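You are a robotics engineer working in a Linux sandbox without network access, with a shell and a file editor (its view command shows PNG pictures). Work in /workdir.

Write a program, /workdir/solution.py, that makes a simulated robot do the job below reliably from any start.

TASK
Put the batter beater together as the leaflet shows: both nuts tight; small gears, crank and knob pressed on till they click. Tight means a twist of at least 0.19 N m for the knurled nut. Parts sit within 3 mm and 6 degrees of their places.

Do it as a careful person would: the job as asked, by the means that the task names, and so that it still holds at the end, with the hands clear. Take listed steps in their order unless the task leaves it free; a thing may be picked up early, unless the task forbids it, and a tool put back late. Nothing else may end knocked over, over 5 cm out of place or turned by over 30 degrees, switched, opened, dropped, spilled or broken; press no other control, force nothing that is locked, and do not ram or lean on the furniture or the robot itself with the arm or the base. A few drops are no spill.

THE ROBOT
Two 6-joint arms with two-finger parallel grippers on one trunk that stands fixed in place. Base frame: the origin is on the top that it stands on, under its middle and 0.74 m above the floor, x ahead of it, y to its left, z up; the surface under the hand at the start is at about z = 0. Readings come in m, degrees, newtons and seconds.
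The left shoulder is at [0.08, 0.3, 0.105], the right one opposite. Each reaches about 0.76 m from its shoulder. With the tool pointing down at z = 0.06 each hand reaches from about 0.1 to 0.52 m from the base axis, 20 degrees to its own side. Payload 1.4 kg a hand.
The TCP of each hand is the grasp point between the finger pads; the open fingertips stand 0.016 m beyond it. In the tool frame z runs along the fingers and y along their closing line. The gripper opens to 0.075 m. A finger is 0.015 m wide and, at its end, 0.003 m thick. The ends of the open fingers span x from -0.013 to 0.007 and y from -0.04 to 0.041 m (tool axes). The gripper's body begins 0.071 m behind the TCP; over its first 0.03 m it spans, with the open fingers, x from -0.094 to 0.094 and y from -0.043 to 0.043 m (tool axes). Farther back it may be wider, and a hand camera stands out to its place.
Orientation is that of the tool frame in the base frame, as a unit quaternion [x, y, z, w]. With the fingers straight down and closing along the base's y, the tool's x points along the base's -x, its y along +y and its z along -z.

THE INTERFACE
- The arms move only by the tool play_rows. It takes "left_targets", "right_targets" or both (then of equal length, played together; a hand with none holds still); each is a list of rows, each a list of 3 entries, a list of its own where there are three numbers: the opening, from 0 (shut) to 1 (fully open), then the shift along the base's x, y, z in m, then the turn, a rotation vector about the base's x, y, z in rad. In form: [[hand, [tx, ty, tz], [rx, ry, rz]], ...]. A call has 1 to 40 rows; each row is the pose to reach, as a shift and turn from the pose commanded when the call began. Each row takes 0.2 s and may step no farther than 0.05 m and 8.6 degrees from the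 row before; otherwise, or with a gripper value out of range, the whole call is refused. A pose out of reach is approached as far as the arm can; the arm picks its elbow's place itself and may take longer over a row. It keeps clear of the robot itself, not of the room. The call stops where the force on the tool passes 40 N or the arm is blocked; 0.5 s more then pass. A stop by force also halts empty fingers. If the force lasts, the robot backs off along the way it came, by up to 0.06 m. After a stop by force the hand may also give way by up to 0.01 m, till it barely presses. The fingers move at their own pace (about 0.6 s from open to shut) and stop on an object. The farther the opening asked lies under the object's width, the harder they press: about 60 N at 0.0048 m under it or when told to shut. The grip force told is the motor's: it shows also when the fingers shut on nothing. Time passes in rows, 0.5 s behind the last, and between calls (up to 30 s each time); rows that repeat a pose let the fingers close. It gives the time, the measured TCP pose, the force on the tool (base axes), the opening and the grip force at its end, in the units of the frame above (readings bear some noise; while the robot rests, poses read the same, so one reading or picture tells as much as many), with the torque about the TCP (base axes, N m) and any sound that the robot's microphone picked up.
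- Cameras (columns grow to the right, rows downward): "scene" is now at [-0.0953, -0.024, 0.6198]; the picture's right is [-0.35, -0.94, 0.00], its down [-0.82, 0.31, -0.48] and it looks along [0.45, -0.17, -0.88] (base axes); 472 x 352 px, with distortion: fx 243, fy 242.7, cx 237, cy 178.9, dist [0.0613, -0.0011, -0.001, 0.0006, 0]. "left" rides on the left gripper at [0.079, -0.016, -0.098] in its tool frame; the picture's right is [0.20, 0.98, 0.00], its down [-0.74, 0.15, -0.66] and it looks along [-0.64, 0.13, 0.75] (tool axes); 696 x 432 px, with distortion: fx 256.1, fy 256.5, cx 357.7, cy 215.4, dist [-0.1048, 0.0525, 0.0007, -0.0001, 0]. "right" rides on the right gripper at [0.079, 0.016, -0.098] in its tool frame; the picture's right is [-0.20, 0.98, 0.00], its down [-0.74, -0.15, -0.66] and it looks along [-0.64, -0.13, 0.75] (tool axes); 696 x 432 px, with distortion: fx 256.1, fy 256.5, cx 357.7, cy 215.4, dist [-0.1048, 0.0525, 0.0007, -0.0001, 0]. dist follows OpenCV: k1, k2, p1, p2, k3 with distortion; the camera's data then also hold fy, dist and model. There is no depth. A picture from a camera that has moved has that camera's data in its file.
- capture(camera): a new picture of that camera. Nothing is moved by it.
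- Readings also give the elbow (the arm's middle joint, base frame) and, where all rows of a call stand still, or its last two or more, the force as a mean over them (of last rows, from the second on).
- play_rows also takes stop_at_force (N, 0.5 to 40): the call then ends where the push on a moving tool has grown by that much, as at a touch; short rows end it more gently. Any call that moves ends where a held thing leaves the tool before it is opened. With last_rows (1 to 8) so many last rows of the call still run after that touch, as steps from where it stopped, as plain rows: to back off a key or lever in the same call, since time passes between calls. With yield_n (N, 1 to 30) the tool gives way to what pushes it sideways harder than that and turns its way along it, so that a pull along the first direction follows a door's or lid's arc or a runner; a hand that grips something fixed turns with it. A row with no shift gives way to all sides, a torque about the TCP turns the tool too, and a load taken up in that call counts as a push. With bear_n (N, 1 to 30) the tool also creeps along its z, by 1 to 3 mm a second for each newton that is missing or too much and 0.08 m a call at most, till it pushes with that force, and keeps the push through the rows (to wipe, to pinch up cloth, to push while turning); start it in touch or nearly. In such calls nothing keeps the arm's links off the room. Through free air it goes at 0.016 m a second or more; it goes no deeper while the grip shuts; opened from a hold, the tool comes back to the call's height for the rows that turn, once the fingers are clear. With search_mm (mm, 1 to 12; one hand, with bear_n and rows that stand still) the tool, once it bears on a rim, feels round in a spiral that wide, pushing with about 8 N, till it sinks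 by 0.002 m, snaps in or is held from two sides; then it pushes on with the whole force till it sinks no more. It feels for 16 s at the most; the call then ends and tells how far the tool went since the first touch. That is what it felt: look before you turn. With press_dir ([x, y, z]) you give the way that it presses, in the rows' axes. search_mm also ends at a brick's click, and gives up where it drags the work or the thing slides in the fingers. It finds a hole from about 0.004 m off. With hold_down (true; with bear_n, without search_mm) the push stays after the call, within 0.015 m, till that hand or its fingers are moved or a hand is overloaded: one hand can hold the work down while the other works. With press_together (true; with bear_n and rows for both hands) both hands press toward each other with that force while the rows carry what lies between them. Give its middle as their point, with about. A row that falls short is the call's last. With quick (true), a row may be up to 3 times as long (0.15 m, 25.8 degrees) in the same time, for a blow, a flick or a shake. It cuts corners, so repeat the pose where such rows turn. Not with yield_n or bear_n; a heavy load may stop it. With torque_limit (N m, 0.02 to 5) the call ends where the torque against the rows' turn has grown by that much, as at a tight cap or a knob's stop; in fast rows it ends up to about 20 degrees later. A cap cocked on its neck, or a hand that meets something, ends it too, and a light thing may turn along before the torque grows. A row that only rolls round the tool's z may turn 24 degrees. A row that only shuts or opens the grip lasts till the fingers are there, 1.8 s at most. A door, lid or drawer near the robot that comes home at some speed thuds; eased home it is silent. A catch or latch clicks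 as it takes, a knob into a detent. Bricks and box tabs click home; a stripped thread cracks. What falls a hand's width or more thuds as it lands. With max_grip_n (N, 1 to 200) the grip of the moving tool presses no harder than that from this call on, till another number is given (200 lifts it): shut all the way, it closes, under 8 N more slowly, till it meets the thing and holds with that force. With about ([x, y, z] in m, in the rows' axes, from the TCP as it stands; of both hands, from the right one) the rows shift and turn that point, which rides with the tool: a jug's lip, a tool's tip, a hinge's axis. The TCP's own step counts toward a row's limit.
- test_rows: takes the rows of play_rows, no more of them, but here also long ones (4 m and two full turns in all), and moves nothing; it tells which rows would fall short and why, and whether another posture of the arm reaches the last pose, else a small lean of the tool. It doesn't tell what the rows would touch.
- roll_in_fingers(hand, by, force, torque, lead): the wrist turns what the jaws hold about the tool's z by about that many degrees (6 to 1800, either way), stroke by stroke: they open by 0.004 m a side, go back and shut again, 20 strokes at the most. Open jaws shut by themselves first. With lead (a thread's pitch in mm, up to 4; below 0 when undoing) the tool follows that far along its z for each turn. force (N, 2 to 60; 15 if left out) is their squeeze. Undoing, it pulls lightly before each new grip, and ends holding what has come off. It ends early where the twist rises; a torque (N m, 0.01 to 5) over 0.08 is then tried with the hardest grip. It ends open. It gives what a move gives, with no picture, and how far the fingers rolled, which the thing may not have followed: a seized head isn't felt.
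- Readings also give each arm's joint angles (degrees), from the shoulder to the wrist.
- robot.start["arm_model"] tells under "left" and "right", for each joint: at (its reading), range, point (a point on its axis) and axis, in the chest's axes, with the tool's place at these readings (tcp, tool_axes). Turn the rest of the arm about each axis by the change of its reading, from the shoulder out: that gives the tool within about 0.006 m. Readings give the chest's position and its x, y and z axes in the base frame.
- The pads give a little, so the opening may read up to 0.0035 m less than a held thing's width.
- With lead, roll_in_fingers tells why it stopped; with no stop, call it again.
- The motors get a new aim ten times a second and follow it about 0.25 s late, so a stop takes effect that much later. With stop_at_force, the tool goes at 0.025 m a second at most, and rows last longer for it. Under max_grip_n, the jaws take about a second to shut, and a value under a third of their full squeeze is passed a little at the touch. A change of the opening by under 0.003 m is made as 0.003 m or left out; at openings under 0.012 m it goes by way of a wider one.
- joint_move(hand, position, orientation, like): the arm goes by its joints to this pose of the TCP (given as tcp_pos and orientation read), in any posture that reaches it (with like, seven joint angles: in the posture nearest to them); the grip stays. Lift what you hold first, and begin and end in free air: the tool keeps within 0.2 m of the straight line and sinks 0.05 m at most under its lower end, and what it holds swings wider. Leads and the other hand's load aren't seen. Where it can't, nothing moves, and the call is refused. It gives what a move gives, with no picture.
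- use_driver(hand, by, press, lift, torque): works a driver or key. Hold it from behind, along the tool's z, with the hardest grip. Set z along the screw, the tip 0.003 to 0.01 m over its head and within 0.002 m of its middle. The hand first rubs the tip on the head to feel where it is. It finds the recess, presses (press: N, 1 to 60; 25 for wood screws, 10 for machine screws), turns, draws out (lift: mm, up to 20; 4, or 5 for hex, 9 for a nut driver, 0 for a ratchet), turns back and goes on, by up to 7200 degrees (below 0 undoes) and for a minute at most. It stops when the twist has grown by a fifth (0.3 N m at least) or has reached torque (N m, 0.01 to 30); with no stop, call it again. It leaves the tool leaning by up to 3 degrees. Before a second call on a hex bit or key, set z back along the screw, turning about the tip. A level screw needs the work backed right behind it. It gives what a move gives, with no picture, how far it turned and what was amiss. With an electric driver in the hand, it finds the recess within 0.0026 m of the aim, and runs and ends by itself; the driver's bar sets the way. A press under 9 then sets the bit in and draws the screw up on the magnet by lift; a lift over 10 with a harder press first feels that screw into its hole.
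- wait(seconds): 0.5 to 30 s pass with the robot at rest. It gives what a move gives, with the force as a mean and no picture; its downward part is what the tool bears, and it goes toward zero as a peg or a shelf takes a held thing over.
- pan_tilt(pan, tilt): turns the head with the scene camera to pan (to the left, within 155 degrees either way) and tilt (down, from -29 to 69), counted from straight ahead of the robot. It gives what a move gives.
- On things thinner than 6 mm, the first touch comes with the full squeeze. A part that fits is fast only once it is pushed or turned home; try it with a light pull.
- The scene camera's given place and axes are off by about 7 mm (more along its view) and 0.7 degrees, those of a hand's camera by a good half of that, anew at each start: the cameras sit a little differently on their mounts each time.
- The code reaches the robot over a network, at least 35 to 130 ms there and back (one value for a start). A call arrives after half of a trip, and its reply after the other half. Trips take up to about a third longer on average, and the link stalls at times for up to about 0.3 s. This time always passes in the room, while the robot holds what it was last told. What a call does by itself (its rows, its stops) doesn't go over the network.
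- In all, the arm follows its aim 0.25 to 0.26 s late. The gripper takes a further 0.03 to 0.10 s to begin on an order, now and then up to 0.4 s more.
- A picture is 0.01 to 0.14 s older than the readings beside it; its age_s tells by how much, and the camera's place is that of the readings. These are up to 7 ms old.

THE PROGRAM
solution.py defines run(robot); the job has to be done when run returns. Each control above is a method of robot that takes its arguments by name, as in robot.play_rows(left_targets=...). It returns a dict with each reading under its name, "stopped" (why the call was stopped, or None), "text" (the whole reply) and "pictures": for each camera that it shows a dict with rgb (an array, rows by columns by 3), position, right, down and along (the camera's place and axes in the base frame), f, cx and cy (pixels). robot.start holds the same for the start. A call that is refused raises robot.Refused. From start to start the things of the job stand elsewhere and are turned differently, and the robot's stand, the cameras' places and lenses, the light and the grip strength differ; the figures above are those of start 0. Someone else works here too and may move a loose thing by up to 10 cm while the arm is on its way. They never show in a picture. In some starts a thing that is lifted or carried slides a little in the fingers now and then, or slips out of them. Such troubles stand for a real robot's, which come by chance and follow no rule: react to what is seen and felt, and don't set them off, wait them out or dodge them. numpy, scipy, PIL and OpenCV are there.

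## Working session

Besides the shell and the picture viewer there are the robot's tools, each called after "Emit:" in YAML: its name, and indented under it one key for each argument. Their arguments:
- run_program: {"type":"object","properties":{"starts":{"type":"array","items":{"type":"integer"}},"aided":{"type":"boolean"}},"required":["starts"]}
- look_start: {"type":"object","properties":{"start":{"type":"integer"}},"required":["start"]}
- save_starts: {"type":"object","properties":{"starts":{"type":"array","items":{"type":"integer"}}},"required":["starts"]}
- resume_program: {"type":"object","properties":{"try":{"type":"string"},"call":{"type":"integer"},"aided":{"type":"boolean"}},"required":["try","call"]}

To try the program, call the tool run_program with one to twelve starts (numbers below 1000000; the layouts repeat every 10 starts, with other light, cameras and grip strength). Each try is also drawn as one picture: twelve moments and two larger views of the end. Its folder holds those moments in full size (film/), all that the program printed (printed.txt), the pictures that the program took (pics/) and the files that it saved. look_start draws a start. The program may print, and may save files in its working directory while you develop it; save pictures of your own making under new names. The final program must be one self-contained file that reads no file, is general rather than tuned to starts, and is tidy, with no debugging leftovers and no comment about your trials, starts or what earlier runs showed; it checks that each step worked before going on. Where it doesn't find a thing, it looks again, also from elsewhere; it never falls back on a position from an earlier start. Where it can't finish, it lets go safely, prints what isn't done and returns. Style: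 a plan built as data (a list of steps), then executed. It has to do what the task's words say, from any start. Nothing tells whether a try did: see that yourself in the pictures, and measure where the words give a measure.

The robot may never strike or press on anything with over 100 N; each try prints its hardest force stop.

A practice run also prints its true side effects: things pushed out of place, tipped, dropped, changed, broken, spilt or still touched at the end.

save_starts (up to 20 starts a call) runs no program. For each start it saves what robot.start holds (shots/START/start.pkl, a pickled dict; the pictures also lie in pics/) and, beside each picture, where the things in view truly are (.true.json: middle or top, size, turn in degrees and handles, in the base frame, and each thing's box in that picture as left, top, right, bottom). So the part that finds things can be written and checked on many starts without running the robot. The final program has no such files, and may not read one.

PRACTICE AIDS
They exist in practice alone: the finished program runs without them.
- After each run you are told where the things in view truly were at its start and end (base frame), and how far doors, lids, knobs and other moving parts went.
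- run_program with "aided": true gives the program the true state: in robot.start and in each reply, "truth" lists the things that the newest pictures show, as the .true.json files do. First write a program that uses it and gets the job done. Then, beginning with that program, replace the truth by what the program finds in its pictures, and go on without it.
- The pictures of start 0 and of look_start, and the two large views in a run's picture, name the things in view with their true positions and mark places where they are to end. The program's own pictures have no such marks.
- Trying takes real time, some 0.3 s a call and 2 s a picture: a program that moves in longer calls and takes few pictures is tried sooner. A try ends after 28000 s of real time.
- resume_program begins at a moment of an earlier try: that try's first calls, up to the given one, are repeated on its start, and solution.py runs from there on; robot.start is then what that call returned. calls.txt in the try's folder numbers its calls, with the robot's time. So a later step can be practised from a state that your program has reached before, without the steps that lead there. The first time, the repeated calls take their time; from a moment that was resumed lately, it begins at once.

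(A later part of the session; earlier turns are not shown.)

Emit:
run_program:
  starts: [22,29,25,24,28,23,26,20]
  aided: true

```text
start 22: the program ran to its end; ended at 1717 s after 902 calls; force stops 0; side effects: none; picture: runs/027_start22/film.png
truly, at the start (base frame, m): beater stand middle [0.309, -0.079, 0.082], turned -90.0 degrees; beating pot middle [0.246, 0.171, 0.043], turned -11.0 degrees; gear bridge middle [0.432, 0.105, 0.029], turned -90.0 degrees; drive gear middle [0.441, -0.222, 0.023], turned -166.0 degrees; gear cover middle [0.508, 0.105, 0.021], turned -90.0 degrees; wire beater middle [0.449, -0.139, 0.057], turned -89.0 degrees; spacer sleeve middle [0.293, -0.525, 0.011], turned 84.0 degrees; wire beater middle [0.457, -0.058, 0.057], turned -38.0 degrees; spacer sleeve middle [0.43, -0.474, 0.019], turned -136.0 degrees; crank arm middle [0.355, -0.443, 0.017], turned 124.0 degrees; crank knob middle [0.246, -0.444, 0.02], turned 147.0 degrees; small gear middle [0.387, -0.298, 0.017], turned 93.0 degrees; knurled nut middle [0.186, -0.017, 0.006], turned 168.0 degrees; small gear middle [0.538, -0.465, 0.009], turned 103.0 degrees; knurled nut middle [0.157, -0.315, 0.006], turned 172.0 degrees; short divider middle [0.288, -0.652, 0.051], turned 0.0 degrees
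truly, at the end (base frame, m): beater stand middle [0.309, -0.079, 0.082], turned -90.0 degrees; beating pot middle [0.309, -0.079, 0.059], turned -90.0 degrees; gear bridge middle [0.309, -0.079, 0.123], turned -90.0 degrees; drive gear middle [0.309, -0.079, 0.142], turned -139.0 degrees; gear cover middle [0.309, -0.079, 0.144], turned -90.0 degrees; wire beater middle [0.309, -0.111, 0.077], turned -115.0 degrees; wire beater middle [0.309, -0.047, 0.077], turned -57.0 degrees; spacer sleeve middle [0.309, 0.013, 0.13], turned -65.0 degrees; crank arm middle [0.304, -0.052, 0.17], turned 100.0 degrees; crank knob middle [0.299, -0.022, 0.187], turned -174.0 degrees; knurled nut middle [0.309, -0.171, 0.154], turned 125.0 degrees; knurled nut middle [0.31, 0.013, 0.154], turned 10.0 degrees; short divider middle [0.288, -0.652, 0.051], turned 0.0 degrees; beater parts board middle [0.363, -0.378, 0.018], turned -92.0 degrees; short divider middle [0.288, -0.694, 0.051], turned 0.0 degrees; short divider middle [0.288, -0.736, 0.051], turned 0.0 degrees
all done

start 29: the program ran to its end; ended at 1681 s after 840 calls; force stops 0; side effects: none; picture: runs/027_start29/film.png
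truly, at the start (base frame, m): beater stand middle [0.322, 0.138, 0.082], turned -93.0 degrees; beating pot middle [0.247, 0.387, 0.043], turned 19.0 degrees; gear bridge middle [0.432, 0.355, 0.029], turned -90.0 degrees; drive gear middle [0.146, 0.117, 0.023], turned 90.0 degrees; gear cover middle [0.508, 0.355, 0.021], turned -90.0 degrees; wire beater middle [0.099, 0.045, 0.057], turned -109.0 degrees; spacer sleeve middle [0.439, 0.076, 0.011], turned 23.0 degrees; wire beater middle [0.24, -0.16, 0.065], turned -12.0 degrees; spacer sleeve middle [0.34, -0.166, 0.019], turned 63.0 degrees; crank arm middle [0.143, -0.112, 0.009], turned 150.0 degrees; crank knob middle [0.503, -0.126, 0.02], turned 27.0 degrees; small gear middle [0.484, 0.137, 0.009], turned -18.0 degrees; knurled nut middle [0.399, -0.22, 0.014], turned -78.0 degrees; small gear middle [0.411, -0.159, 0.017], turned -80.0 degrees; knurled nut middle [0.207, 0.096, 0.006], turned 0.0 degrees; plate rest middle [0.47, 0.355, 0.009], turned -90.0 degrees
truly, at the end (base frame, m): beater stand middle [0.322, 0.138, 0.082], turned -93.0 degrees; beating pot middle [0.322, 0.137, 0.059], turned -93.0 degrees; gear bridge middle [0.322, 0.138, 0.123], turned 87.0 degrees; drive gear middle [0.322, 0.137, 0.142], turned 137.0 degrees; gear cover middle [0.322, 0.138, 0.144], turned 87.0 degrees; wire beater middle [0.321, 0.105, 0.077], turned -50.0 degrees; wire beater middle [0.324, 0.17, 0.077], turned 45.0 degrees; crank arm middle [0.319, 0.165, 0.17], turned 96.0 degrees; crank knob middle [0.316, 0.195, 0.187], turned -8.0 degrees; knurled nut middle [0.326, 0.23, 0.154], turned -44.0 degrees; knurled nut middle [0.318, 0.046, 0.154], turned 0.0 degrees; short divider middle [0.288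, -0.444, 0.051], turned 0.0 degrees; short divider middle [0.288, -0.486, 0.051], turned 0.0 degrees; short divider middle [0.288, -0.402, 0.051], turned 0.0 degrees; short divider middle [0.288, -0.528, 0.051], turned 0.0 degrees; divider rack middle [0.323, -0.465, 0.017], turned -90.0 degrees
all done

start 25: the program ran to its end; ended at 4492 s after 3628 calls; force stops 0; side effects: none; picture: runs/027_start25/film.png
truly, at the start (base frame, m): beater stand middle [0.216, -0.121, 0.082], turned -2.0 degrees; beating pot middle [0.261, 0.251, 0.043], turned -72.0 degrees; gear bridge middle [0.307, 0.04, 0.012], turned -11.0 degrees; drive gear middle [0.426, -0.222, 0.031], turned 80.0 degrees; gear cover middle [0.478, 0.176, 0.021], turned -86.0 degrees; wire beater middle [0.236, -0.463, 0.057], turned 85.0 degrees; spacer sleeve middle [0.236, -0.385, 0.019], turned -79.0 degrees; wire beater middle [0.621, -0.355, 0.015], turned 28.0 degrees; spacer sleeve middle [0.426, -0.159, 0.011], turned 132.0 degrees; crank arm middle [0.503, -0.052, 0.009], turned 50.0 degrees; crank knob middle [0.492, -0.238, 0.019], turned 40.0 degrees; small gear middle [0.374, -0.127, 0.009], turned 24.0 degrees; knurled nut middle [0.364, -0.227, 0.014], turned -72.0 degrees; small gear middle [0.509, -0.177, 0.009], turned 73.0 degrees; knurled nut middle [0.443, -0.421, 0.014], turned -60.0 degrees; beater parts board middle [0.373, -0.318, 0.018], turned -90.0 degrees
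truly, at the end (base frame, m): beater stand middle [0.215, -0.12, 0.082], turned -2.0 degrees; beating pot middle [0.215, -0.121, 0.059], turned 178.0 degrees; gear bridge middle [0.215, -0.12, 0.123], turned -2.0 degrees; drive gear middle [0.215, -0.121, 0.142], turned 97.0 degrees; gear cover middle [0.215, -0.12, 0.144], turned -2.0 degrees; wire beater middle [0.183, -0.12, 0.077], turned -169.0 degrees; wire beater middle [0.248, -0.122, 0.077], turned 118.0 degrees; spacer sleeve middle [0.123, -0.117, 0.13], turned 167.0 degrees; crank arm middle [0.503, -0.052, 0.009], turned 50.0 degrees; crank knob middle [0.492, -0.238, 0.02], turned 40.0 degrees; small gear middle [0.248, -0.122, 0.13], turned 23.0 degrees; knurled nut middle [0.364, -0.227, 0.014], turned -72.0 degrees; small gear middle [0.183, -0.12, 0.13], turned 119.0 degrees; knurled nut middle [0.123, -0.117, 0.154], turned -31.0 degrees; short divider middle [0.288, -0.602, 0.051], turned 0.0 degrees; short divider middle [0.288, -0.644, 0.051], turned 0.0 degrees
failed first nut

start 24: the program ran to its end; ended at 2483 s after 1290 calls; force stops 0; side effects: none; picture: runs/027_start24/film.png
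truly, at the start (base frame, m): beater stand middle [0.199, 0.12, 0.082], turned 174.0 degrees; beating pot middle [0.26, 0.44, 0.043], turned -102.0 degrees; gear bridge middle [0.328, 0.252, 0.012], turned 177.0 degrees; drive gear middle [0.42, -0.234, 0.028], turned -175.0 degrees; gear cover middle [0.508, 0.355, 0.021], turned -90.0 degrees; wire beater middle [0.592, -0.194, 0.057], turned -84.0 degrees; spacer sleeve middle [0.129, -0.02, 0.011], turned 79.0 degrees; wire beater middle [0.487, 0.095, 0.057], turned -156.0 degrees; spacer sleeve middle [0.481, -0.209, 0.019], turned 131.0 degrees; crank arm middle [0.284, -0.166, 0.017], turned -60.0 degrees; crank knob middle [0.416, 0.022, 0.012], turned 115.0 degrees; small gear middle [0.17, -0.32, 0.009], turned 105.0 degrees; knurled nut middle [0.487, 0.026, 0.006], turned -28.0 degrees; small gear middle [0.502, -0.118, 0.017], turned 147.0 degrees; knurled nut middle [0.079, -0.035, 0.006], turned 53.0 degrees; plate rest middle [0.47, 0.355, 0.009], turned -90.0 degrees
truly, at the end (base frame, m): beater stand middle [0.199, 0.12, 0.082], turned 174.0 degrees; beating pot middle [0.199, 0.12, 0.059], turned 174.0 degrees; gear bridge middle [0.199, 0.12, 0.123], turned 174.0 degrees; drive gear middle [0.199, 0.12, 0.142], turned -75.0 degrees; gear cover middle [0.199, 0.12, 0.144], turned 174.0 degrees; wire beater middle [0.167, 0.123, 0.077], turned -32.0 degrees; wire beater middle [0.231, 0.116, 0.077], turned -167.0 degrees; crank arm middle [0.172, 0.12, 0.17], turned 180.0 degrees; crank knob middle [0.421, 0.019, 0.012], turned 115.0 degrees; knurled nut middle [0.291, 0.11, 0.154], turned -32.0 degrees; knurled nut middle [0.108, 0.129, 0.154], turned 124.0 degrees; short divider middle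 [0.288, -0.444, 0.051], turned 0.0 degrees; short divider middle [0.288, -0.486, 0.051], turned 0.0 degrees; short divider middle [0.288, -0.402, 0.051], turned 0.0 degrees; short divider middle [0.288, -0.528, 0.051], turned 0.0 degrees; divider rack middle [0.323, -0.465, 0.017], turned -90.0 degrees
failed knob

start 28: the program ran to its end; ended at 1958 s after 998 calls; force stops 0; side effects: none; picture: runs/027_start28/film.png
truly, at the start (base frame, m): beater stand middle [0.318, 0.24, 0.082], turned -90.0 degrees; beating pot middle [0.218, 0.493, 0.043], turned 148.0 degrees; gear bridge middle [0.432, 0.455, 0.029], turned -90.0 degrees; drive gear middle [0.15, 0.033, 0.023], turned -37.0 degrees; gear cover middle [0.508, 0.455, 0.021], turned -90.0 degrees; wire beater middle [0.457, 0.275, 0.057], turned 69.0 degrees; spacer sleeve middle [0.214, 0.259, 0.011], turned 162.0 degrees; wire beater middle [0.459, 0.166, 0.057], turned 8.0 degrees; spacer sleeve middle [0.205, 0.321, 0.011], turned -13.0 degrees; crank arm middle [0.187, -0.175, 0.009], turned 76.0 degrees; crank knob middle [0.36, 0.108, 0.012], turned 73.0 degrees; small gear middle [0.474, -0.178, 0.009], turned -46.0 degrees; knurled nut middle [0.3, 0.002, 0.014], turned -39.0 degrees; small gear middle [0.297, -0.199, 0.009], turned -94.0 degrees; knurled nut middle [0.615, -0.079, 0.006], turned -55.0 degrees; long divider middle [0.373, -0.365, 0.051], turned -90.0 degrees
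truly, at the end (base frame, m): beater stand middle [0.318, 0.24, 0.082], turned -90.0 degrees; beating pot middle [0.318, 0.24, 0.059], turned 90.0 degrees; gear bridge middle [0.318, 0.24, 0.123], turned 90.0 degrees; drive gear middle [0.318, 0.24, 0.142], turned 42.0 degrees; gear cover middle [0.318, 0.24, 0.144], turned 90.0 degrees; wire beater middle [0.318, 0.272, 0.077], turned 32.0 degrees; spacer sleeve middle [0.318, 0.148, 0.129], turned 129.0 degrees; wire beater middle [0.318, 0.208, 0.077], turned 3.0 degrees; spacer sleeve middle [0.318, 0.332, 0.129], turned -90.0 degrees; crank arm middle [0.312, 0.267, 0.17], turned 103.0 degrees; crank knob middle [0.305, 0.297, 0.187], turned -77.0 degrees; small gear middle [0.318, 0.208, 0.13], turned -1.0 degrees; knurled nut middle [0.318, 0.332, 0.154], turned -13.0 degrees; small gear middle [0.318, 0.272, 0.13], turned -63.0 degrees; knurled nut middle [0.318, 0.148, 0.154], turned -60.0 degrees; short divider middle [0.288, -0.428, 0.051], turned 0.0 degrees
all done

start 23: the program ran to its end; ended at 1812 s after 987 calls; force stops 0; side effects: none; picture: runs/027_start23/film.png
truly, at the start (base frame, m): beater stand middle [0.214, 0.025, 0.082], turned 14.0 degrees; beating pot middle [0.263, 0.284, 0.043], turned 103.0 degrees; gear bridge middle [0.432, 0.205, 0.029], turned -90.0 degrees; drive gear middle [0.575, -0.344, 0.023], turned 75.0 degrees; gear cover middle [0.508, 0.205, 0.021], turned -90.0 degrees; wire beater middle [0.149, -0.119, 0.057], turned -126.0 degrees; spacer sleeve middle [0.409, 0.018, 0.011], turned 77.0 degrees; wire beater middle [0.319, -0.173, 0.065], turned -34.0 degrees; spacer sleeve middle [0.122, -0.256, 0.011], turned -73.0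 degrees; crank arm middle [0.219, -0.437, 0.009], turned 29.0 degrees; crank knob middle [0.175, -0.249, 0.012], turned -72.0 degrees; small gear middle [0.428, -0.372, 0.017], turned 21.0 degrees; knurled nut middle [0.487, -0.051, 0.006], turned 0.0 degrees; small gear middle [0.366, -0.36, 0.017], turned 57.0 degrees; knurled nut middle [0.412, -0.329, 0.014], turned -76.0 degrees; beater parts board middle [0.373, -0.268, 0.018], turned -90.0 degrees
truly, at the end (base frame, m): beater stand middle [0.214, 0.025, 0.082], turned 14.0 degrees; beating pot middle [0.214, 0.024, 0.059], turned -166.0 degrees; gear bridge middle [0.214, 0.025, 0.123], turned -166.0 degrees; drive gear middle [0.215, 0.025, 0.142], turned 149.0 degrees; gear cover middle [0.215, 0.025, 0.144], turned 14.0 degrees; wire beater middle [0.246, 0.032, 0.077], turned -108.0 degrees; wire beater middle [0.183, 0.016, 0.077], turned 13.0 degrees; crank arm middle [0.24, 0.037, 0.17], turned 25.0 degrees; crank knob middle [0.267, 0.049, 0.187], turned -90.0 degrees; knurled nut middle [0.125, 0.003, 0.154], turned 53.0 degrees; knurled nut middle [0.304, 0.047, 0.154], turned -95.0 degrees; short divider middle [0.288, -0.552, 0.051], turned 0.0 degrees; short divider middle [0.288, -0.594, 0.051], turned 0.0 degrees; short divider middle [0.288, -0.636, 0.051], turned 0.0 degrees; short divider middle [0.288, -0.678, 0.051], turned 0.0 degrees; divider rack middle [0.323, -0.615, 0.017], turned -90.0 degrees
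all done

start 26: the program ran to its end; ended at 1897 s after 978 calls; force stops 0; side effects: none; picture: runs/027_start26/film.png
truly, at the start (base frame, m): beater stand middle [0.268, -0.064, 0.082], turned 70.0 degrees; beating pot middle [0.253, 0.203, 0.043], turned -99.0 degrees; gear bridge middle [0.43, 0.157, 0.028], turned 90.0 degrees; drive gear middle [0.438, -0.18, 0.023], turned -29.0 degrees; gear cover middle [0.496, 0.081, 0.021], turned -94.0 degrees; wire beater middle [0.465, -0.577, 0.015], turned -169.0 degrees; spacer sleeve middle [0.256, -0.489, 0.008], turned 5.0 degrees; wire beater middle [0.399, -0.335, 0.065], turned 38.0 degrees; spacer sleeve middle [0.521, -0.155, 0.011], turned -165.0 degrees; crank arm middle [0.466, -0.107, 0.009], turned 163.0 degrees; crank knob middle [0.483, -0.444, 0.02], turned 5.0 degrees; small gear middle [0.38, -0.275, 0.017], turned 157.0 degrees; knurled nut middle [0.488, -0.382, 0.014], turned -179.0 degrees; knurled nut middle [0.274, -0.554, 0.006], turned -132.0 degrees; beater parts board middle [0.373, -0.368, 0.018], turned -90.0 degrees; plate rest middle [0.458, 0.083, 0.009], turned -94.0 degrees
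truly, at the end (base frame, m): beater stand middle [0.268, -0.064, 0.082], turned 70.0 degrees; beating pot middle [0.268, -0.064, 0.059], turned -110.0 degrees; gear bridge middle [0.268, -0.064, 0.123], turned 70.0 degrees; drive gear middle [0.268, -0.064, 0.142], turned 5.0 degrees; gear cover middle [0.269, -0.064, 0.144], turned -110.0 degrees; wire beater middle [0.279, -0.033, 0.077], turned -140.0 degrees; spacer sleeve middle [0.3, 0.023, 0.129], turned 130.0 degrees; wire beater middle [0.257, -0.094, 0.077], turned 100.0 degrees; crank arm middle [0.274, -0.037, 0.17], turned 78.0 degrees; crank knob middle [0.28, -0.007, 0.187], turned -75.0 degrees; small gear middle [0.279, -0.033, 0.13], turned -149.0 degrees; knurled nut middle [0.299, 0.023, 0.154], turned -164.0 degrees; knurled nut middle [0.236, -0.15, 0.154], turned -16.0 degrees; short divider middle [0.288, -0.652, 0.051], turned 0.0 degrees; beater parts board middle [0.373, -0.368, 0.018], turned -90.0 degrees; short divider middle [0.288, -0.694, 0.051], turned 0.0 degrees
all done

start 20: the program ran to its end; ended at 1526 s after 808 calls; force stops 0; side effects: none; picture: runs/027_start20/film.png
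truly, at the start (base frame, m): beater stand middle [0.264, -0.14, 0.082], turned -18.0 degrees; beating pot middle [0.246, 0.104, 0.043], turned -92.0 degrees; gear bridge middle [0.432, 0.105, 0.029], turned -90.0 degrees; drive gear middle [0.395, -0.526, 0.023], turned -6.0 degrees; gear cover middle [0.508, 0.105, 0.021], turned -90.0 degrees; wire beater middle [0.314, -0.292, 0.065], turned 141.0 degrees; spacer sleeve middle [0.175, -0.394, 0.011], turned -179.0 degrees; wire beater middle [0.491, -0.085, 0.057], turned 42.0 degrees; spacer sleeve middle [0.242, -0.447, 0.019], turned 54.0 degrees; crank arm middle [0.282, -0.569, 0.009], turned 34.0 degrees; crank knob middle [0.503, -0.505, 0.012], turned -98.0 degrees; small gear middle [0.36, 0.044, 0.009], turned 173.0 degrees; knurled nut middle [0.417, -0.375, 0.014], turned -174.0 degrees; small gear middle [0.189, -0.276, 0.009], turned 15.0 degrees; knurled nut middle [0.545, -0.412, 0.006], turned -141.0 degrees; short divider middle [0.288, -0.652, 0.051], turned 0.0 degrees
truly, at the end (base frame, m): beater stand middle [0.264, -0.14, 0.082], turned -18.0 degrees; beating pot middle [0.263, -0.14, 0.059], turned -18.0 degrees; gear bridge middle [0.264, -0.14, 0.123], turned -18.0 degrees; drive gear middle [0.263, -0.14, 0.142], turned 52.0 degrees; gear cover middle [0.263, -0.14, 0.144], turned -17.0 degrees; crank arm middle [0.29, -0.146, 0.17], turned -13.0 degrees; crank knob middle [0.32, -0.152, 0.187], turned 32.0 degrees; knurled nut middle [0.351, -0.168, 0.154], turned -89.0 degrees; knurled nut middle [0.176, -0.112, 0.154], turned -122.0 degrees; short divider middle [0.288, -0.652, 0.051], turned 0.0 degrees; beater parts board middle [0.373, -0.368, 0.018], turned -90.0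 degrees; short divider middle [0.288, -0.694, 0.051], turned 0.0 degrees; short divider middle [0.288, -0.736, 0.051], turned 0.0 degrees; divider rack middle [0.323, -0.715, 0.017], turned -90.0 degrees; long divider middle [0.373, -0.715, 0.051], turned -90.0 degrees; short divider middle [0.288, -0.778, 0.051], turned 0.0 degrees
all done
```

```bash
cd /workdir && for s in 20 22 23 24 25 26 28 29; do echo "== $s"; grep -E "PRINT|LOOK FOR|Traceback|lacks|TEXT" runs/027_start$s/log.txt | grep -v "TEXT.* $" | cut -c1-210 | grep -vE "TEXT (play_rows|capture|pan_tilt) *$" | grep -E "PRINT|LOOK|lacks|Trace|thud|crack|slip|left the|drop" | head -40; done
```

```text
== 20
[62 t87 r480] lacks []
== 22
[62 t85 r234] lacks []
[583 t1101 r1606] PRINT second nut: the nut is not where it was <put_on>fetch>take>go_over
[583 t1101 r1606] LOOK FOR ['nut'] ([array([ 0.16, -0.33,  0.01])],)
[645 t1203 r1708]   LOOKED 62 calls; lacks [] [('nut', [155.3, -406.9, 7.2], np.float64(1.0))]
== 23
[62 t86 r262] lacks []
[288 t535 r832] TEXT play_rows stopped in row 4 (right hand): the held thing left the tool; the commanded pose is now the measured one
[288 t535 r832] PRINT drive gear: the right arm was stopped: stopped in row 4 (right hand): the held thing left the tool; the commanded pose is now the measured one <put_on>fetch>lift>line>move>play>play
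[291 t539 r835] LOOK FOR ['drive gear'] ([array([ 0.56, -0.36,  0.07])],)
[353 t632 r936]   LOOKED 62 calls; lacks [] [('drive gear', [555.7, -350.6, 22.7], np.float64(1.0))]
[950 t1744 r2400] PRINT knob: the right arm was stopped: stopped in row 4 (right hand): the arm was blocked; the commanded pose is now the measured one <put_on>fasten>press>push>play>play
== 24
[62 t85 r292] lacks ['small gear']
[62 t85 r292] LOOK FOR ['small gear'] ([],)
[106 t182 r402]   LOOKED 44 calls; lacks [] [('small gear', [503.9, -100.6, 16.9], np.float64(1.0)), ('small gear', [181.4, -318.8, 9.8], np.float64(1.0))]
[191 t345 r613] PRINT second beater: the left arm finds no way <put_on>thread>watch>go
[212 t386 r664] PRINT second beater: the left arm finds no way <put_on>thread>watch>go
[934 t1845 r2626] PRINT knob: the stand is not where it was <put_on>thread>sight
[943 t1866 r2641] LOOK FOR ['stand'] ([array([0.19, 0.12, 0.08])],)
[992 t1957 r2713]   LOOKED 49 calls; lacks ['stand', 'pot', 'cover', 'bridge', 'drive gear', 'sleeve', 'small gear', 'nut', 'beater', 'crank'] []
[992 t1957 r2713] LOOK FOR ['stand'] ([array([0.19, 0.12, 0.08])],)
[1036 t2040 r2778]   LOOKED 44 calls; lacks ['stand', 'pot', 'cover', 'bridge', 'drive gear', 'sleeve', 'small gear', 'nut', 'beater', 'crank'] []
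[1036 t2040 r2778] LOOK FOR ['stand'] ([array([0.19, 0.12, 0.08])],)
[1080 t2109 r2835]   LOOKED 44 calls; lacks ['stand', 'pot', 'cover', 'bridge', 'drive gear', 'sleeve', 'small gear', 'nut', 'beater', 'crank'] []
[1080 t2109 r2836] PRINT knob: the stand was not found <find_things
[1080 t2109 r2836] LOOK FOR ['stand'] ([array([0.19, 0.12, 0.08])],)
[1122 t2186 r2899]   LOOKED 42 calls; lacks ['stand', 'pot', 'cover', 'bridge', 'drive gear', 'sleeve', 'small gear', 'nut', 'beater', 'crank'] []
[1122 t2186 r2899] LOOK FOR ['stand'] ([array([0.19, 0.12, 0.08])],)
[1164 t2258 r2958]   LOOKED 42 calls; lacks ['stand', 'pot', 'cover', 'bridge', 'drive gear', 'sleeve', 'small gear', 'nut', 'beater', 'crank'] []
[1164 t2258 r2958] LOOK FOR ['stand'] ([array([0.19, 0.12, 0.08])],)
[1207 t2338 r3020]   LOOKED 43 calls; lacks ['stand', 'pot', 'cover', 'bridge', 'drive gear', 'sleeve', 'small gear', 'nut', 'beater', 'crank'] []
[1207 t2338 r3020] PRINT knob: the stand was not found <find_things
[1207 t2338 r3020] LOOK FOR ['stand'] ([array([0.19, 0.12, 0.08])],)
[1249 t2413 r3082]   LOOKED 42 calls; lacks ['stand', 'pot', 'cover', 'bridge', 'drive gear', 'sleeve', 'small gear', 'nut', 'beater', 'crank'] []
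[1249 t2413 r3082] LOOK FOR ['stand'] ([array([0.19, 0.12, 0.08])],)
[1290 t2483 r3146]   LOOKED 41 calls; lacks ['stand', 'pot', 'cover', 'bridge', 'drive gear', 'sleeve', 'small gear', 'nut', 'beater', 'crank'] []
[1290 t2483 r3146] PRINT knob: the stand was not found <find_things
[1290 t2483 r3146] PRINT knob: the stand was not found <find_things
[1290 t2483 r3146] PRINT knob: the stand was not found <find_things
[1290 t2483 r3146] PRINT knob: the stand was not found <find_things
[1290 t2483 r3146] Traceback (most recent call last):
== 25
[62 t85 r502] lacks []
[164 t345 r788] PRINT second beater: the fingers met something on their way to the beater <put_on>fetch>take
[176 t370 r824] PRINT second beater: the right arm finds no way <put_on>thread>watch>go
[476 t911 r1439] TEXT play_rows heard: thud / stopped in row 5 (right hand): the held thing left the tool; the commanded pose is now the measured one
[476 t911 r1439] PRINT first nut: the right arm was stopped: stopped in row 5 (right hand): the held thing left the tool; the commanded pose is now the measured one <put_on>thread>go>move>play>play
[479 t915 r1442] LOOK FOR ['nut'] ([array([ 0.4 , -0.34,  0.26])],)
[542 t1016 r1541]   LOOKED 63 calls; lacks [] [('nut', [368.3, -229.9, 13.8], np.float64(1.0)), ('nut', [367.3, -490.3, 7.7], np.float64(1.0))]
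[1319 t1801 r2888] PRINT first nut: the first nut does not get tight <put_on>fasten>screw
[1983 t2679 r4787] PRINT first nut: the first nut does not get tight <fasten>screw
[2247 t3001 r5293] TEXT play_rows stopped in row 1 (left hand): the held thing left the tool; the commanded pose is now the measured one
[2247 t3001 r5293] PRINT first nut: the left arm was stopped: stopped in row 1 (left hand): the held thing left the tool; the commanded pose is now the measured one <fasten>screw>tighten>move>play>play
[2974 t3763 r6581] PRINT first nut: the first nut does not get tight <fasten>screw
[3623 t4485 r7727] PRINT first nut: the first nut does not get tight <fasten>screw
[3626 t4488 r7731] PRINT first nut: the right arm fell short <free_hands>let_go>line>move>play>play
[3626 t4488 r7731] Traceback (most recent call last):
== 26
[62 t87 r232] lacks []
[164 t364 r631] PRINT second beater: the fingers met something on their way to the beater <put_on>fetch>take
[174 t380 r646] PRINT second beater: the fingers met something on their way to the beater <put_on>fetch>take
[223 t468 r739] TEXT play_rows stopped in row 3 (left hand): the held thing left the tool; the commanded pose is now the measured one
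[223 t468 r739] PRINT bridge: the left arm was stopped: stopped in row 3 (left hand): the held thing left the tool; the commanded pose is now the measured one <put_on>thread>go>move>play>play
[226 t472 r742] LOOK FOR ['bridge'] ([array([0.43, 0.08, 0.16])],)
[289 t569 r852]   LOOKED 63 calls; lacks [] [('bridge', [434.0, 125.0, 28.7], np.float64(1.0))]
== 28
[62 t88 r505] lacks []
[297 t566 r1025] PRINT second small gear: the right arm was stopped: stopped in row 4 (right hand): the arm was blocked; the commanded pose is now the measured one <put_on>fasten>press>push>play>play
== 29
[62 t88 r500] lacks []
```

```bash
cd /workdir && cat src/f_robot.py src/j_looking.py
```

```text
# ---------------------------------------------------------------- driving the robot

WIDEST = 0.075
HOVER = 9 * MM
SHOULDER = np.eye(6)[1]
SHAKING = np.outer(np.linspace(1, 0, 15) * (-1) ** np.arange(15), [0.8, -1.6, 1.4, -1.6, 1.5, 1.2]) * DEG
RUBBING = SHAKING * [1.5, 0.7, 0.8, 1.15, 1.15, 1.15]


class Stopped(Trouble):
    """A move ended early on a force or a torque."""


class Arm:
    """One arm: where its motors are, where they were told to go, and what it holds."""

    def __init__(self, rig, hand):
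        self.rig, self.hand, self.chain = rig, hand, Chain(hand)
        self.load = self.grasp = None
        self.opening, self.bias = 1.0, np.zeros(6)
        self.read(rig.robot.start)
        self.aim = self.motors
        self.lens = Picture(hand, rig.robot.start["pictures"][hand])
        self.camera_drift = carry(self.lens.pose, inv(self.chain.read_mount)[:3, 3]) - rig.robot.start[hand + "_tcp_pos"]

    def read(self, reply):
        self.motors = self.chain.motors(reply[self.hand + "_joint angles"], reply[self.hand + "_tcp_pos"])
        self.gap, self.twist = reply[self.hand + "_finger_gap"], reply[self.hand + "_moment"][2]
        self.force = np.linalg.norm(reply[self.hand + "_contact_force"])

    @property
    def q(self):
        """The motors' angles less what the gears give under their push."""
        lag = self.aim - self.motors
        return self.motors - BACKLASH * np.tanh(lag / (0.2 * DEG)) - SAG * STIFFNESS * lag

    @property
    def tool(self):
        return self.chain.tool(self.q)

    @property
    def eye(self):
        return (self.tool @ self.chain.mount)[:3, 3]

    @property
    def carried(self):
        """Points on what the hand holds, in the tool's frame."""
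        return self.load and carry(self.load.grip, self.load.shape.sparse)

    def holds(self):
        """Whether the fingers' gap still suits what they have taken."""
        return max(0.5 * self.grasp.width, 0.75 * self.grasp.width - 1.5 * MM) < self.gap < self.grasp.width + 2.5 * MM

    def mirrored(self, degrees):
        """This arm's joint vector for one that is given for the right arm."""
        return np.array(degrees) * DEG * np.where([1, 0, 0, 0, 1, 1], -self.chain.side, 1)

    def strain(self, q, point, force, torque=(0, 0, 0)):
        """How far the motors must be aimed beyond q to exert a force at a point of the tool's frame, and a torque."""
        frames = self.chain.frames(q)
        return jacobian(frames, carry(frames[6], point)).T @ np.r_[force, torque] / STIFFNESS

    def droop(self, q):
        """How far the joints hang behind their aim from the load, apart from friction."""
        if not self.load:
            return self.bias
        return self.bias + self.strain(q, carry(self.load.grip, self.load.shape.middle), PARTS[self.load.kind].weight * Z)

    def rows_through(self, path, pace=1):
        """Joint vectors along a path, close enough together to be rows."""
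        aims = [self.aim]
        for end in path:
            start = aims[-1]
            poses = self.chain.read_pose(np.linspace(start, end, 9))
            steps = np.linalg.norm(np.diff(poses[:, :3, 3], axis=0), axis=1) / 0.047
            swings = np.linalg.norm(rotation_of(inv(poses[:-1]) @ poses[1:]), axis=1) / (8.2 * DEG)
            count = 8 * max(steps.max(), swings.max(), np.abs(end - start).max() / (80 * DEG)) / pace
            aims += list(np.linspace(start, end, 2 + int(count))[1:])
        return aims[1:]

    def targets(self, aims):
        """The robot's rows for some joint vectors, as the argument that names this hand."""
        start, rows, swing = self.chain.read_pose(self.aim), [], np.zeros(3)
        for pose in self.chain.read_pose(np.array(aims)):
            short = rotation_of(pose @ inv(start))
            swing = min(short, short - 2 * np.pi * unit(short), key=lambda vector: np.linalg.norm(vector - swing))
            rows.append([self.opening, (pose[:3, 3] - start[:3, 3]).tolist(), swing.tolist()])
        return {self.hand + "_targets": rows}

    def follows(self, path):
        """Whether the robot, which keeps its arms well apart, would go along a path."""
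        aims = self.rows_through(path)
        return "short" not in self.rig.call("test_rows", **self.targets(aims[::-1 - len(aims) // 40][::-1]))["text"]

    def play(self, path, **options):
        """Aims the motors at one joint vector after another."""
        aims = self.rows_through(path, 2 if options.get("quick") else 1)
        while aims:
            swings = rotation_of(self.chain.read_pose(np.array(aims[:40])) @ inv(self.chain.read_pose(self.aim)))
            count = np.argmax(np.r_[np.linalg.norm(swings, axis=1) > 160 * DEG, True])
            some, aims = aims[:count], aims[count:]
            reply = self.rig.call("play_rows", **self.targets(some), **options)
            if reply["stopped"]:
                self.aim = self.motors
                raise Stopped(f"the {self.hand} arm was stopped: {reply['stopped']}")
            if "out of reach" in reply["text"]:
                self.aim = self.motors + self.droop(self.motors) + FRICTION * np.sign(some[-1] - self.motors)
                raise Trouble(f"the {self.hand} arm fell short")
            self.aim = some[-1]

    def move(self, path, **options):
        """Takes the joints through a path, leading each by its friction."""
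        aims, last = [], self.q
        lead = np.clip(self.aim - last - self.droop(last), -FRICTION, FRICTION)
        for q in path:
            sense = np.sign(q - last) * (np.abs(q - last) > 0.02 * DEG)
            lead, last = np.where(sense == 0, lead, sense * FRICTION), q
            aims.append(q + lead + self.droop(q))
        self.play(aims, **options)

    def line(self, pose, stride=0.012, pivot=(0, 0, 0)):
        """Moves the tool straight to a pose, by about a stride in each row."""
        start = self.tool
        step, swing = pose[:3, 3] - start[:3, 3], rotation_of(inv(start) @ pose)
        count = 1 + int((np.linalg.norm(step) + 0.1 * np.linalg.norm(swing)) / stride)
        path = self.chain.reach(np.array([shift(share * step) @ start @ turn(share * swing)
                                          for share in np.arange(1, count + 1) / count]), pivot)
        if (slack(path) < 0).any():
            raise Trouble(f"the {self.hand} arm cannot go straight to where it is needed")
        self.move(path)

    def lowered(self, q, point, height):
        """The joint vector in which the shoulder alone has brought a point of the tool's frame to a height."""
        for _ in range(2):
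            frames = self.chain.frames(q)
            here = carry(frames[6], point)
            q = q + SHOULDER * (height - here[2]) / jacobian(frames, here)[2, 1]
        return q

    def miss(self, pose, points):
        """How far beside their places in a pose some points of the tool's frame would come down."""
        places = carry(pose, points)
        q = self.lowered(self.q, points.mean(axis=0), places[:, 2].mean())
        return np.linalg.norm((carry(self.chain.tool(q), points) - places) * [1, 1, 0.3], axis=1).max()

    def poise(self, pose, points, tolerance):
        """Hovers so that the shoulder alone can bring the tool down to a pose.

        A fading shake frees the joints of their friction, so that they stay put while the shoulder moves.
        """
        middle = points.mean(axis=0)
        q = self.lowered(self.chain.reach(pose, middle), middle, carry(pose, middle)[2] + HOVER)
        if slack(q) < 0:
            raise Trouble(f"the {self.hand} arm cannot reach where it is needed")
        for gain in (0.6, 0.4, 0.3):
            self.play(q + self.droop(q) + SHAKING)
            self.bias = self.bias + gain * np.clip(q - self.q, -1 * DEG, 1 * DEG)
            if self.miss(pose, points) < tolerance:
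                break

    def dip(self, point, height, tries=1):
        """Lowers a point of the tool's frame to a height by the shoulder alone; tells how far above that it stays."""
        q = self.lowered(self.q, point, height)
        aim = self.aim + SHOULDER * (q + FRICTION + self.droop(q) - self.aim)
        for _ in range(tries):
            self.play([aim + share * (self.aim - aim) for share in (0.6, 0.35, 0.17, 0.06, 0)])
            left = carry(self.tool, point)[2] - height
            if left < 1.2 * MM:
                break
            aim = self.aim + 0.8 * min(3 * MM / left, 1) * (self.lowered(self.q, point, height) - self.q)
        return left

    def rub(self, pose, pivot, twist=0.0):
        """Shakes the tool about a pose beyond what it bears on, twisting to and fro round an upright through a point."""
        place = carry(pose, pivot)
        swings = turns(2, twist * np.sin(np.linspace(0, 2 * np.pi, len(RUBBING))))
        q = self.chain.reach(shift(place) @ swings @ shift(-place) @ pose, pivot)
        if (slack(q) < -1.5 * DEG).any():
            raise Trouble(f"the {self.hand} arm has no room to feel for a fit")
        self.play(q + self.droop(q[-1]) + RUBBING)

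    def push(self, point, force, torque=(0, 0, 0)):
        """Bears with a force and a torque on what holds a point of the tool's frame."""
        self.play(np.linspace(self.aim, self.q + self.droop(self.q) + self.strain(self.q, point, force, torque), 5)[1:])

    def set_gap(self, gap, **options):
        self.opening = float(np.clip(gap / WIDEST, 0, 1))
        self.play([self.aim] * 2, **options)


class Rig:
    """The robot with its two arms and its cameras."""

    def __init__(self, robot):
        self.robot, self.heard = robot, ""
        self.arms = {hand: Arm(self, hand) for hand in HANDS}
        self.chains = {hand: arm.chain for hand, arm in self.arms.items()}

    def call(self, control, **arguments):
        try:
            reply = getattr(self.robot, control)(**arguments)
        except self.robot.Refused as refusal:
            raise Trouble(f"the robot refused {control}: {refusal}") from refusal
        self.heard += reply["text"]
        for arm in self.arms.values():
            if arm.hand + "_tcp_pos" in reply:
                arm.read(reply)
        return reply

    def other(self, arm):
        return next(other for other in self.arms.values() if other is not arm)

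    def capture(self, camera):
        picture = Picture(camera, self.call("capture", camera=camera)["pictures"][camera])
        if camera in HANDS:
            arm = self.arms[camera]
            arm.motors = joint_angles(arm.chain.read_base, shift(-arm.camera_drift) @ picture.pose @ inv(arm.chain.read_mount))
            picture.pose = arm.tool @ arm.chain.mount
        picture.joints = {hand: arm.q for hand, arm in self.arms.items()}
        picture.gaps = {hand: arm.gap for hand, arm in self.arms.items()}
        picture.blockers = robot_solids(self.chains, picture)
        return picture


# ---------------------------------------------------------------- looking closely

SWING = 15 * DEG


class Glance(Fit):
    """Fresh pictures from the hands' cameras, fitted to a few things of which the place is about known."""

    def __init__(self, rig, pictures, focus):
        super().__init__()
        self.rig, self.focus = rig, cKDTree(focus)
        self.tools, self.unknowns, self.frames, self.numbers = {}, {}, {}, {}
        for picture in pictures:
            chain, first = rig.chains[picture.camera], len(self.x)
            errors = [[self.loose(3 * play, joint)] for joint, play in enumerate(PLAY)]
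            tool = arm_frame(chain, picture.joints[picture.camera], errors) + [self.loose([0.7 * MM] * 3 + [0.1 * DEG] * 3)]
            self.tools[picture.camera], self.unknowns[picture] = tool, np.arange(first, len(self.x))
            self.view(picture, tool + [chain.mount])

    def copy(self):
        twin = copy.copy(self)
        for name in ("x", "things", "frames", "unknowns", "numbers"):
            setattr(twin, name, getattr(self, name).copy())
        return twin

    def attention(self, points):
        return 0.15 + 1 / (1 + (self.focus.query(points)[0] / 0.035) ** 2)

    def add(self, thing, frame, about, spread):
        """Adds a thing whose frame may move by some spreads about a pose in it."""
        factor = self.loose(spread)
        self.frames[thing], self.unknowns[thing] = frame + [about, factor, inv(about)], factor[1]
        self.numbers[thing] = self.thing(thing.shape, self.frames[thing])

    def add_built(self, built):
        """Adds the beater as far as it is built, and sets each picture right by it."""
        stand = built[0]
        self.add(stand, [stand.pose], np.eye(4), [1.5 * MM, 1.5 * MM, 0.3 * MM, 0.1 * DEG, 0.1 * DEG, 0.7 * DEG])
        for thing in built[1:]:
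            tilt = min(0.6 * MM / thing.shape.radius, 1.2 * DEG)
            self.add_seated(thing, thing.base, thing.seat, [0.4 * MM] * 3 + [tilt] * 3)
        views, rng = self.views, np.random.default_rng(0)
        for view in views:
            self.views = [view]
            self.seek([self.numbers[thing] for thing in built], self.unknowns[view[0]], rng, width=1.5)
        self.views = views
        self.refine(None, (3,))
        self.swing(built[-1])

    def add_seated(self, thing, base, seat, spread):
        """Adds a thing that sits on the pins of another."""
        swing = 0 if thing.shape.is_round else SWING if thing.kind == "crank" else spread[5]
        self.add(thing, self.frames[base] + [seat], np.eye(4), [*spread[:5], swing])

    def swing(self, thing):
        """Turns a thing that is a seated crank to where it shows best, for it is free to swing."""
        if thing.kind == "crank":
            index, clearness = self.unknowns[thing][-1], {}
            for self.x[index] in self.x[index] + np.arange(-45, 46) * DEG / SWING:
                clearness[self.x[index]] = self.clearness(thing) - 0.1 * abs(self.x[index]) ** 0.5
            self.x[index] = max(clearness, key=clearness.get)

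    def add_held(self, arm, doubt):
        """Adds what an arm holds; it can slide and turn mainly between the fingers' faces, and most readily downward."""
        thing, grasp = arm.load, arm.grasp
        swing = doubt * min(1 * MM / thing.shape.radius + 0.7 * DEG, 1.6 * DEG)
        spreads = np.diag([0.7 * doubt * MM, 0.4 * MM, 0.7 * doubt * MM, swing / 2, swing, swing / 2])
        self.add(thing, self.tools[arm.hand] + [thing.grip], inv(thing.grip) @ shift(grasp.touch),
                 np.c_[spreads, np.r_[2.5 * MM * arm.tool[2, :3] * (X + Z), 0, 0, 0]])

    def add_lying(self, thing, doubt):
        """Adds a thing that lies about where it was seen before."""
        lever = max(thing.shape.radius, 0.015)
        swing = 0 if thing.shape.is_round and abs(thing.pose[2, 2]) > 0.99 else doubt / lever
        self.add(thing, [thing.pose], inv(thing.pose) @ shift(thing.middle), [doubt, doubt, 0.5 * MM] + [0.5 * MM / lever] * 2 + [swing])

    def locate(self, thing):
        """Fits everything, this thing with a wider search; tells how clearly it shows, with 1 as usual."""
        number, unknowns = self.numbers[thing], self.unknowns[thing]
        if thing.kind == "small gear":
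            spin = self.loose(np.eye(6)[5] * 9 * DEG)
            self.things[number], unknowns = (TOOTHED, self.frames[thing] + [spin], 1.0, None), np.r_[unknowns, spin[1]]
        self.seek([number], unknowns, np.random.default_rng(0))
        self.refine(None, (3, 2, 1.5))
        return self.clearness(thing)

    def best(self, thing, trials):
        """Locates a thing in several ways, each a handicap and a function that adds it; gives the best clearness and fit."""
        results = []
        for handicap, add in trials:
            fit = self.copy()
            add(fit)
            results.append((fit.locate(thing) - handicap, fit))
            if results[-1][0] > 1.15:
                break
        return max(results, key=lambda result: result[0])

    def clearness(self, thing):
        number = self.numbers[thing]
        support, mass = self.support(number)
        return support * mass / (mass + 8) / (TOOTHED_OUTLINE if self.things[number][0] is TOOTHED else LOOKS[thing.kind].outline)

    def update(self, things):
        """Hands the fitted poses to some things; the crank may have swung on its shaft."""
        for thing in things:
            thing.pose = self.where(thing)
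            if thing.kind == "crank" and thing.base:
                thing.seat = thing.seat @ turns(2, rotation_of(inv(self.where(thing.base) @ thing.seat) @ thing.pose)[2])

    def where(self, thing, arm=None):
        """A thing's pose; with an arm, as that arm has to take it in order to meet the thing."""
        pose = self.pose(self.frames[thing])
        return pose if arm is None else arm.tool @ inv(self.pose(self.tools[arm.hand])) @ pose
```

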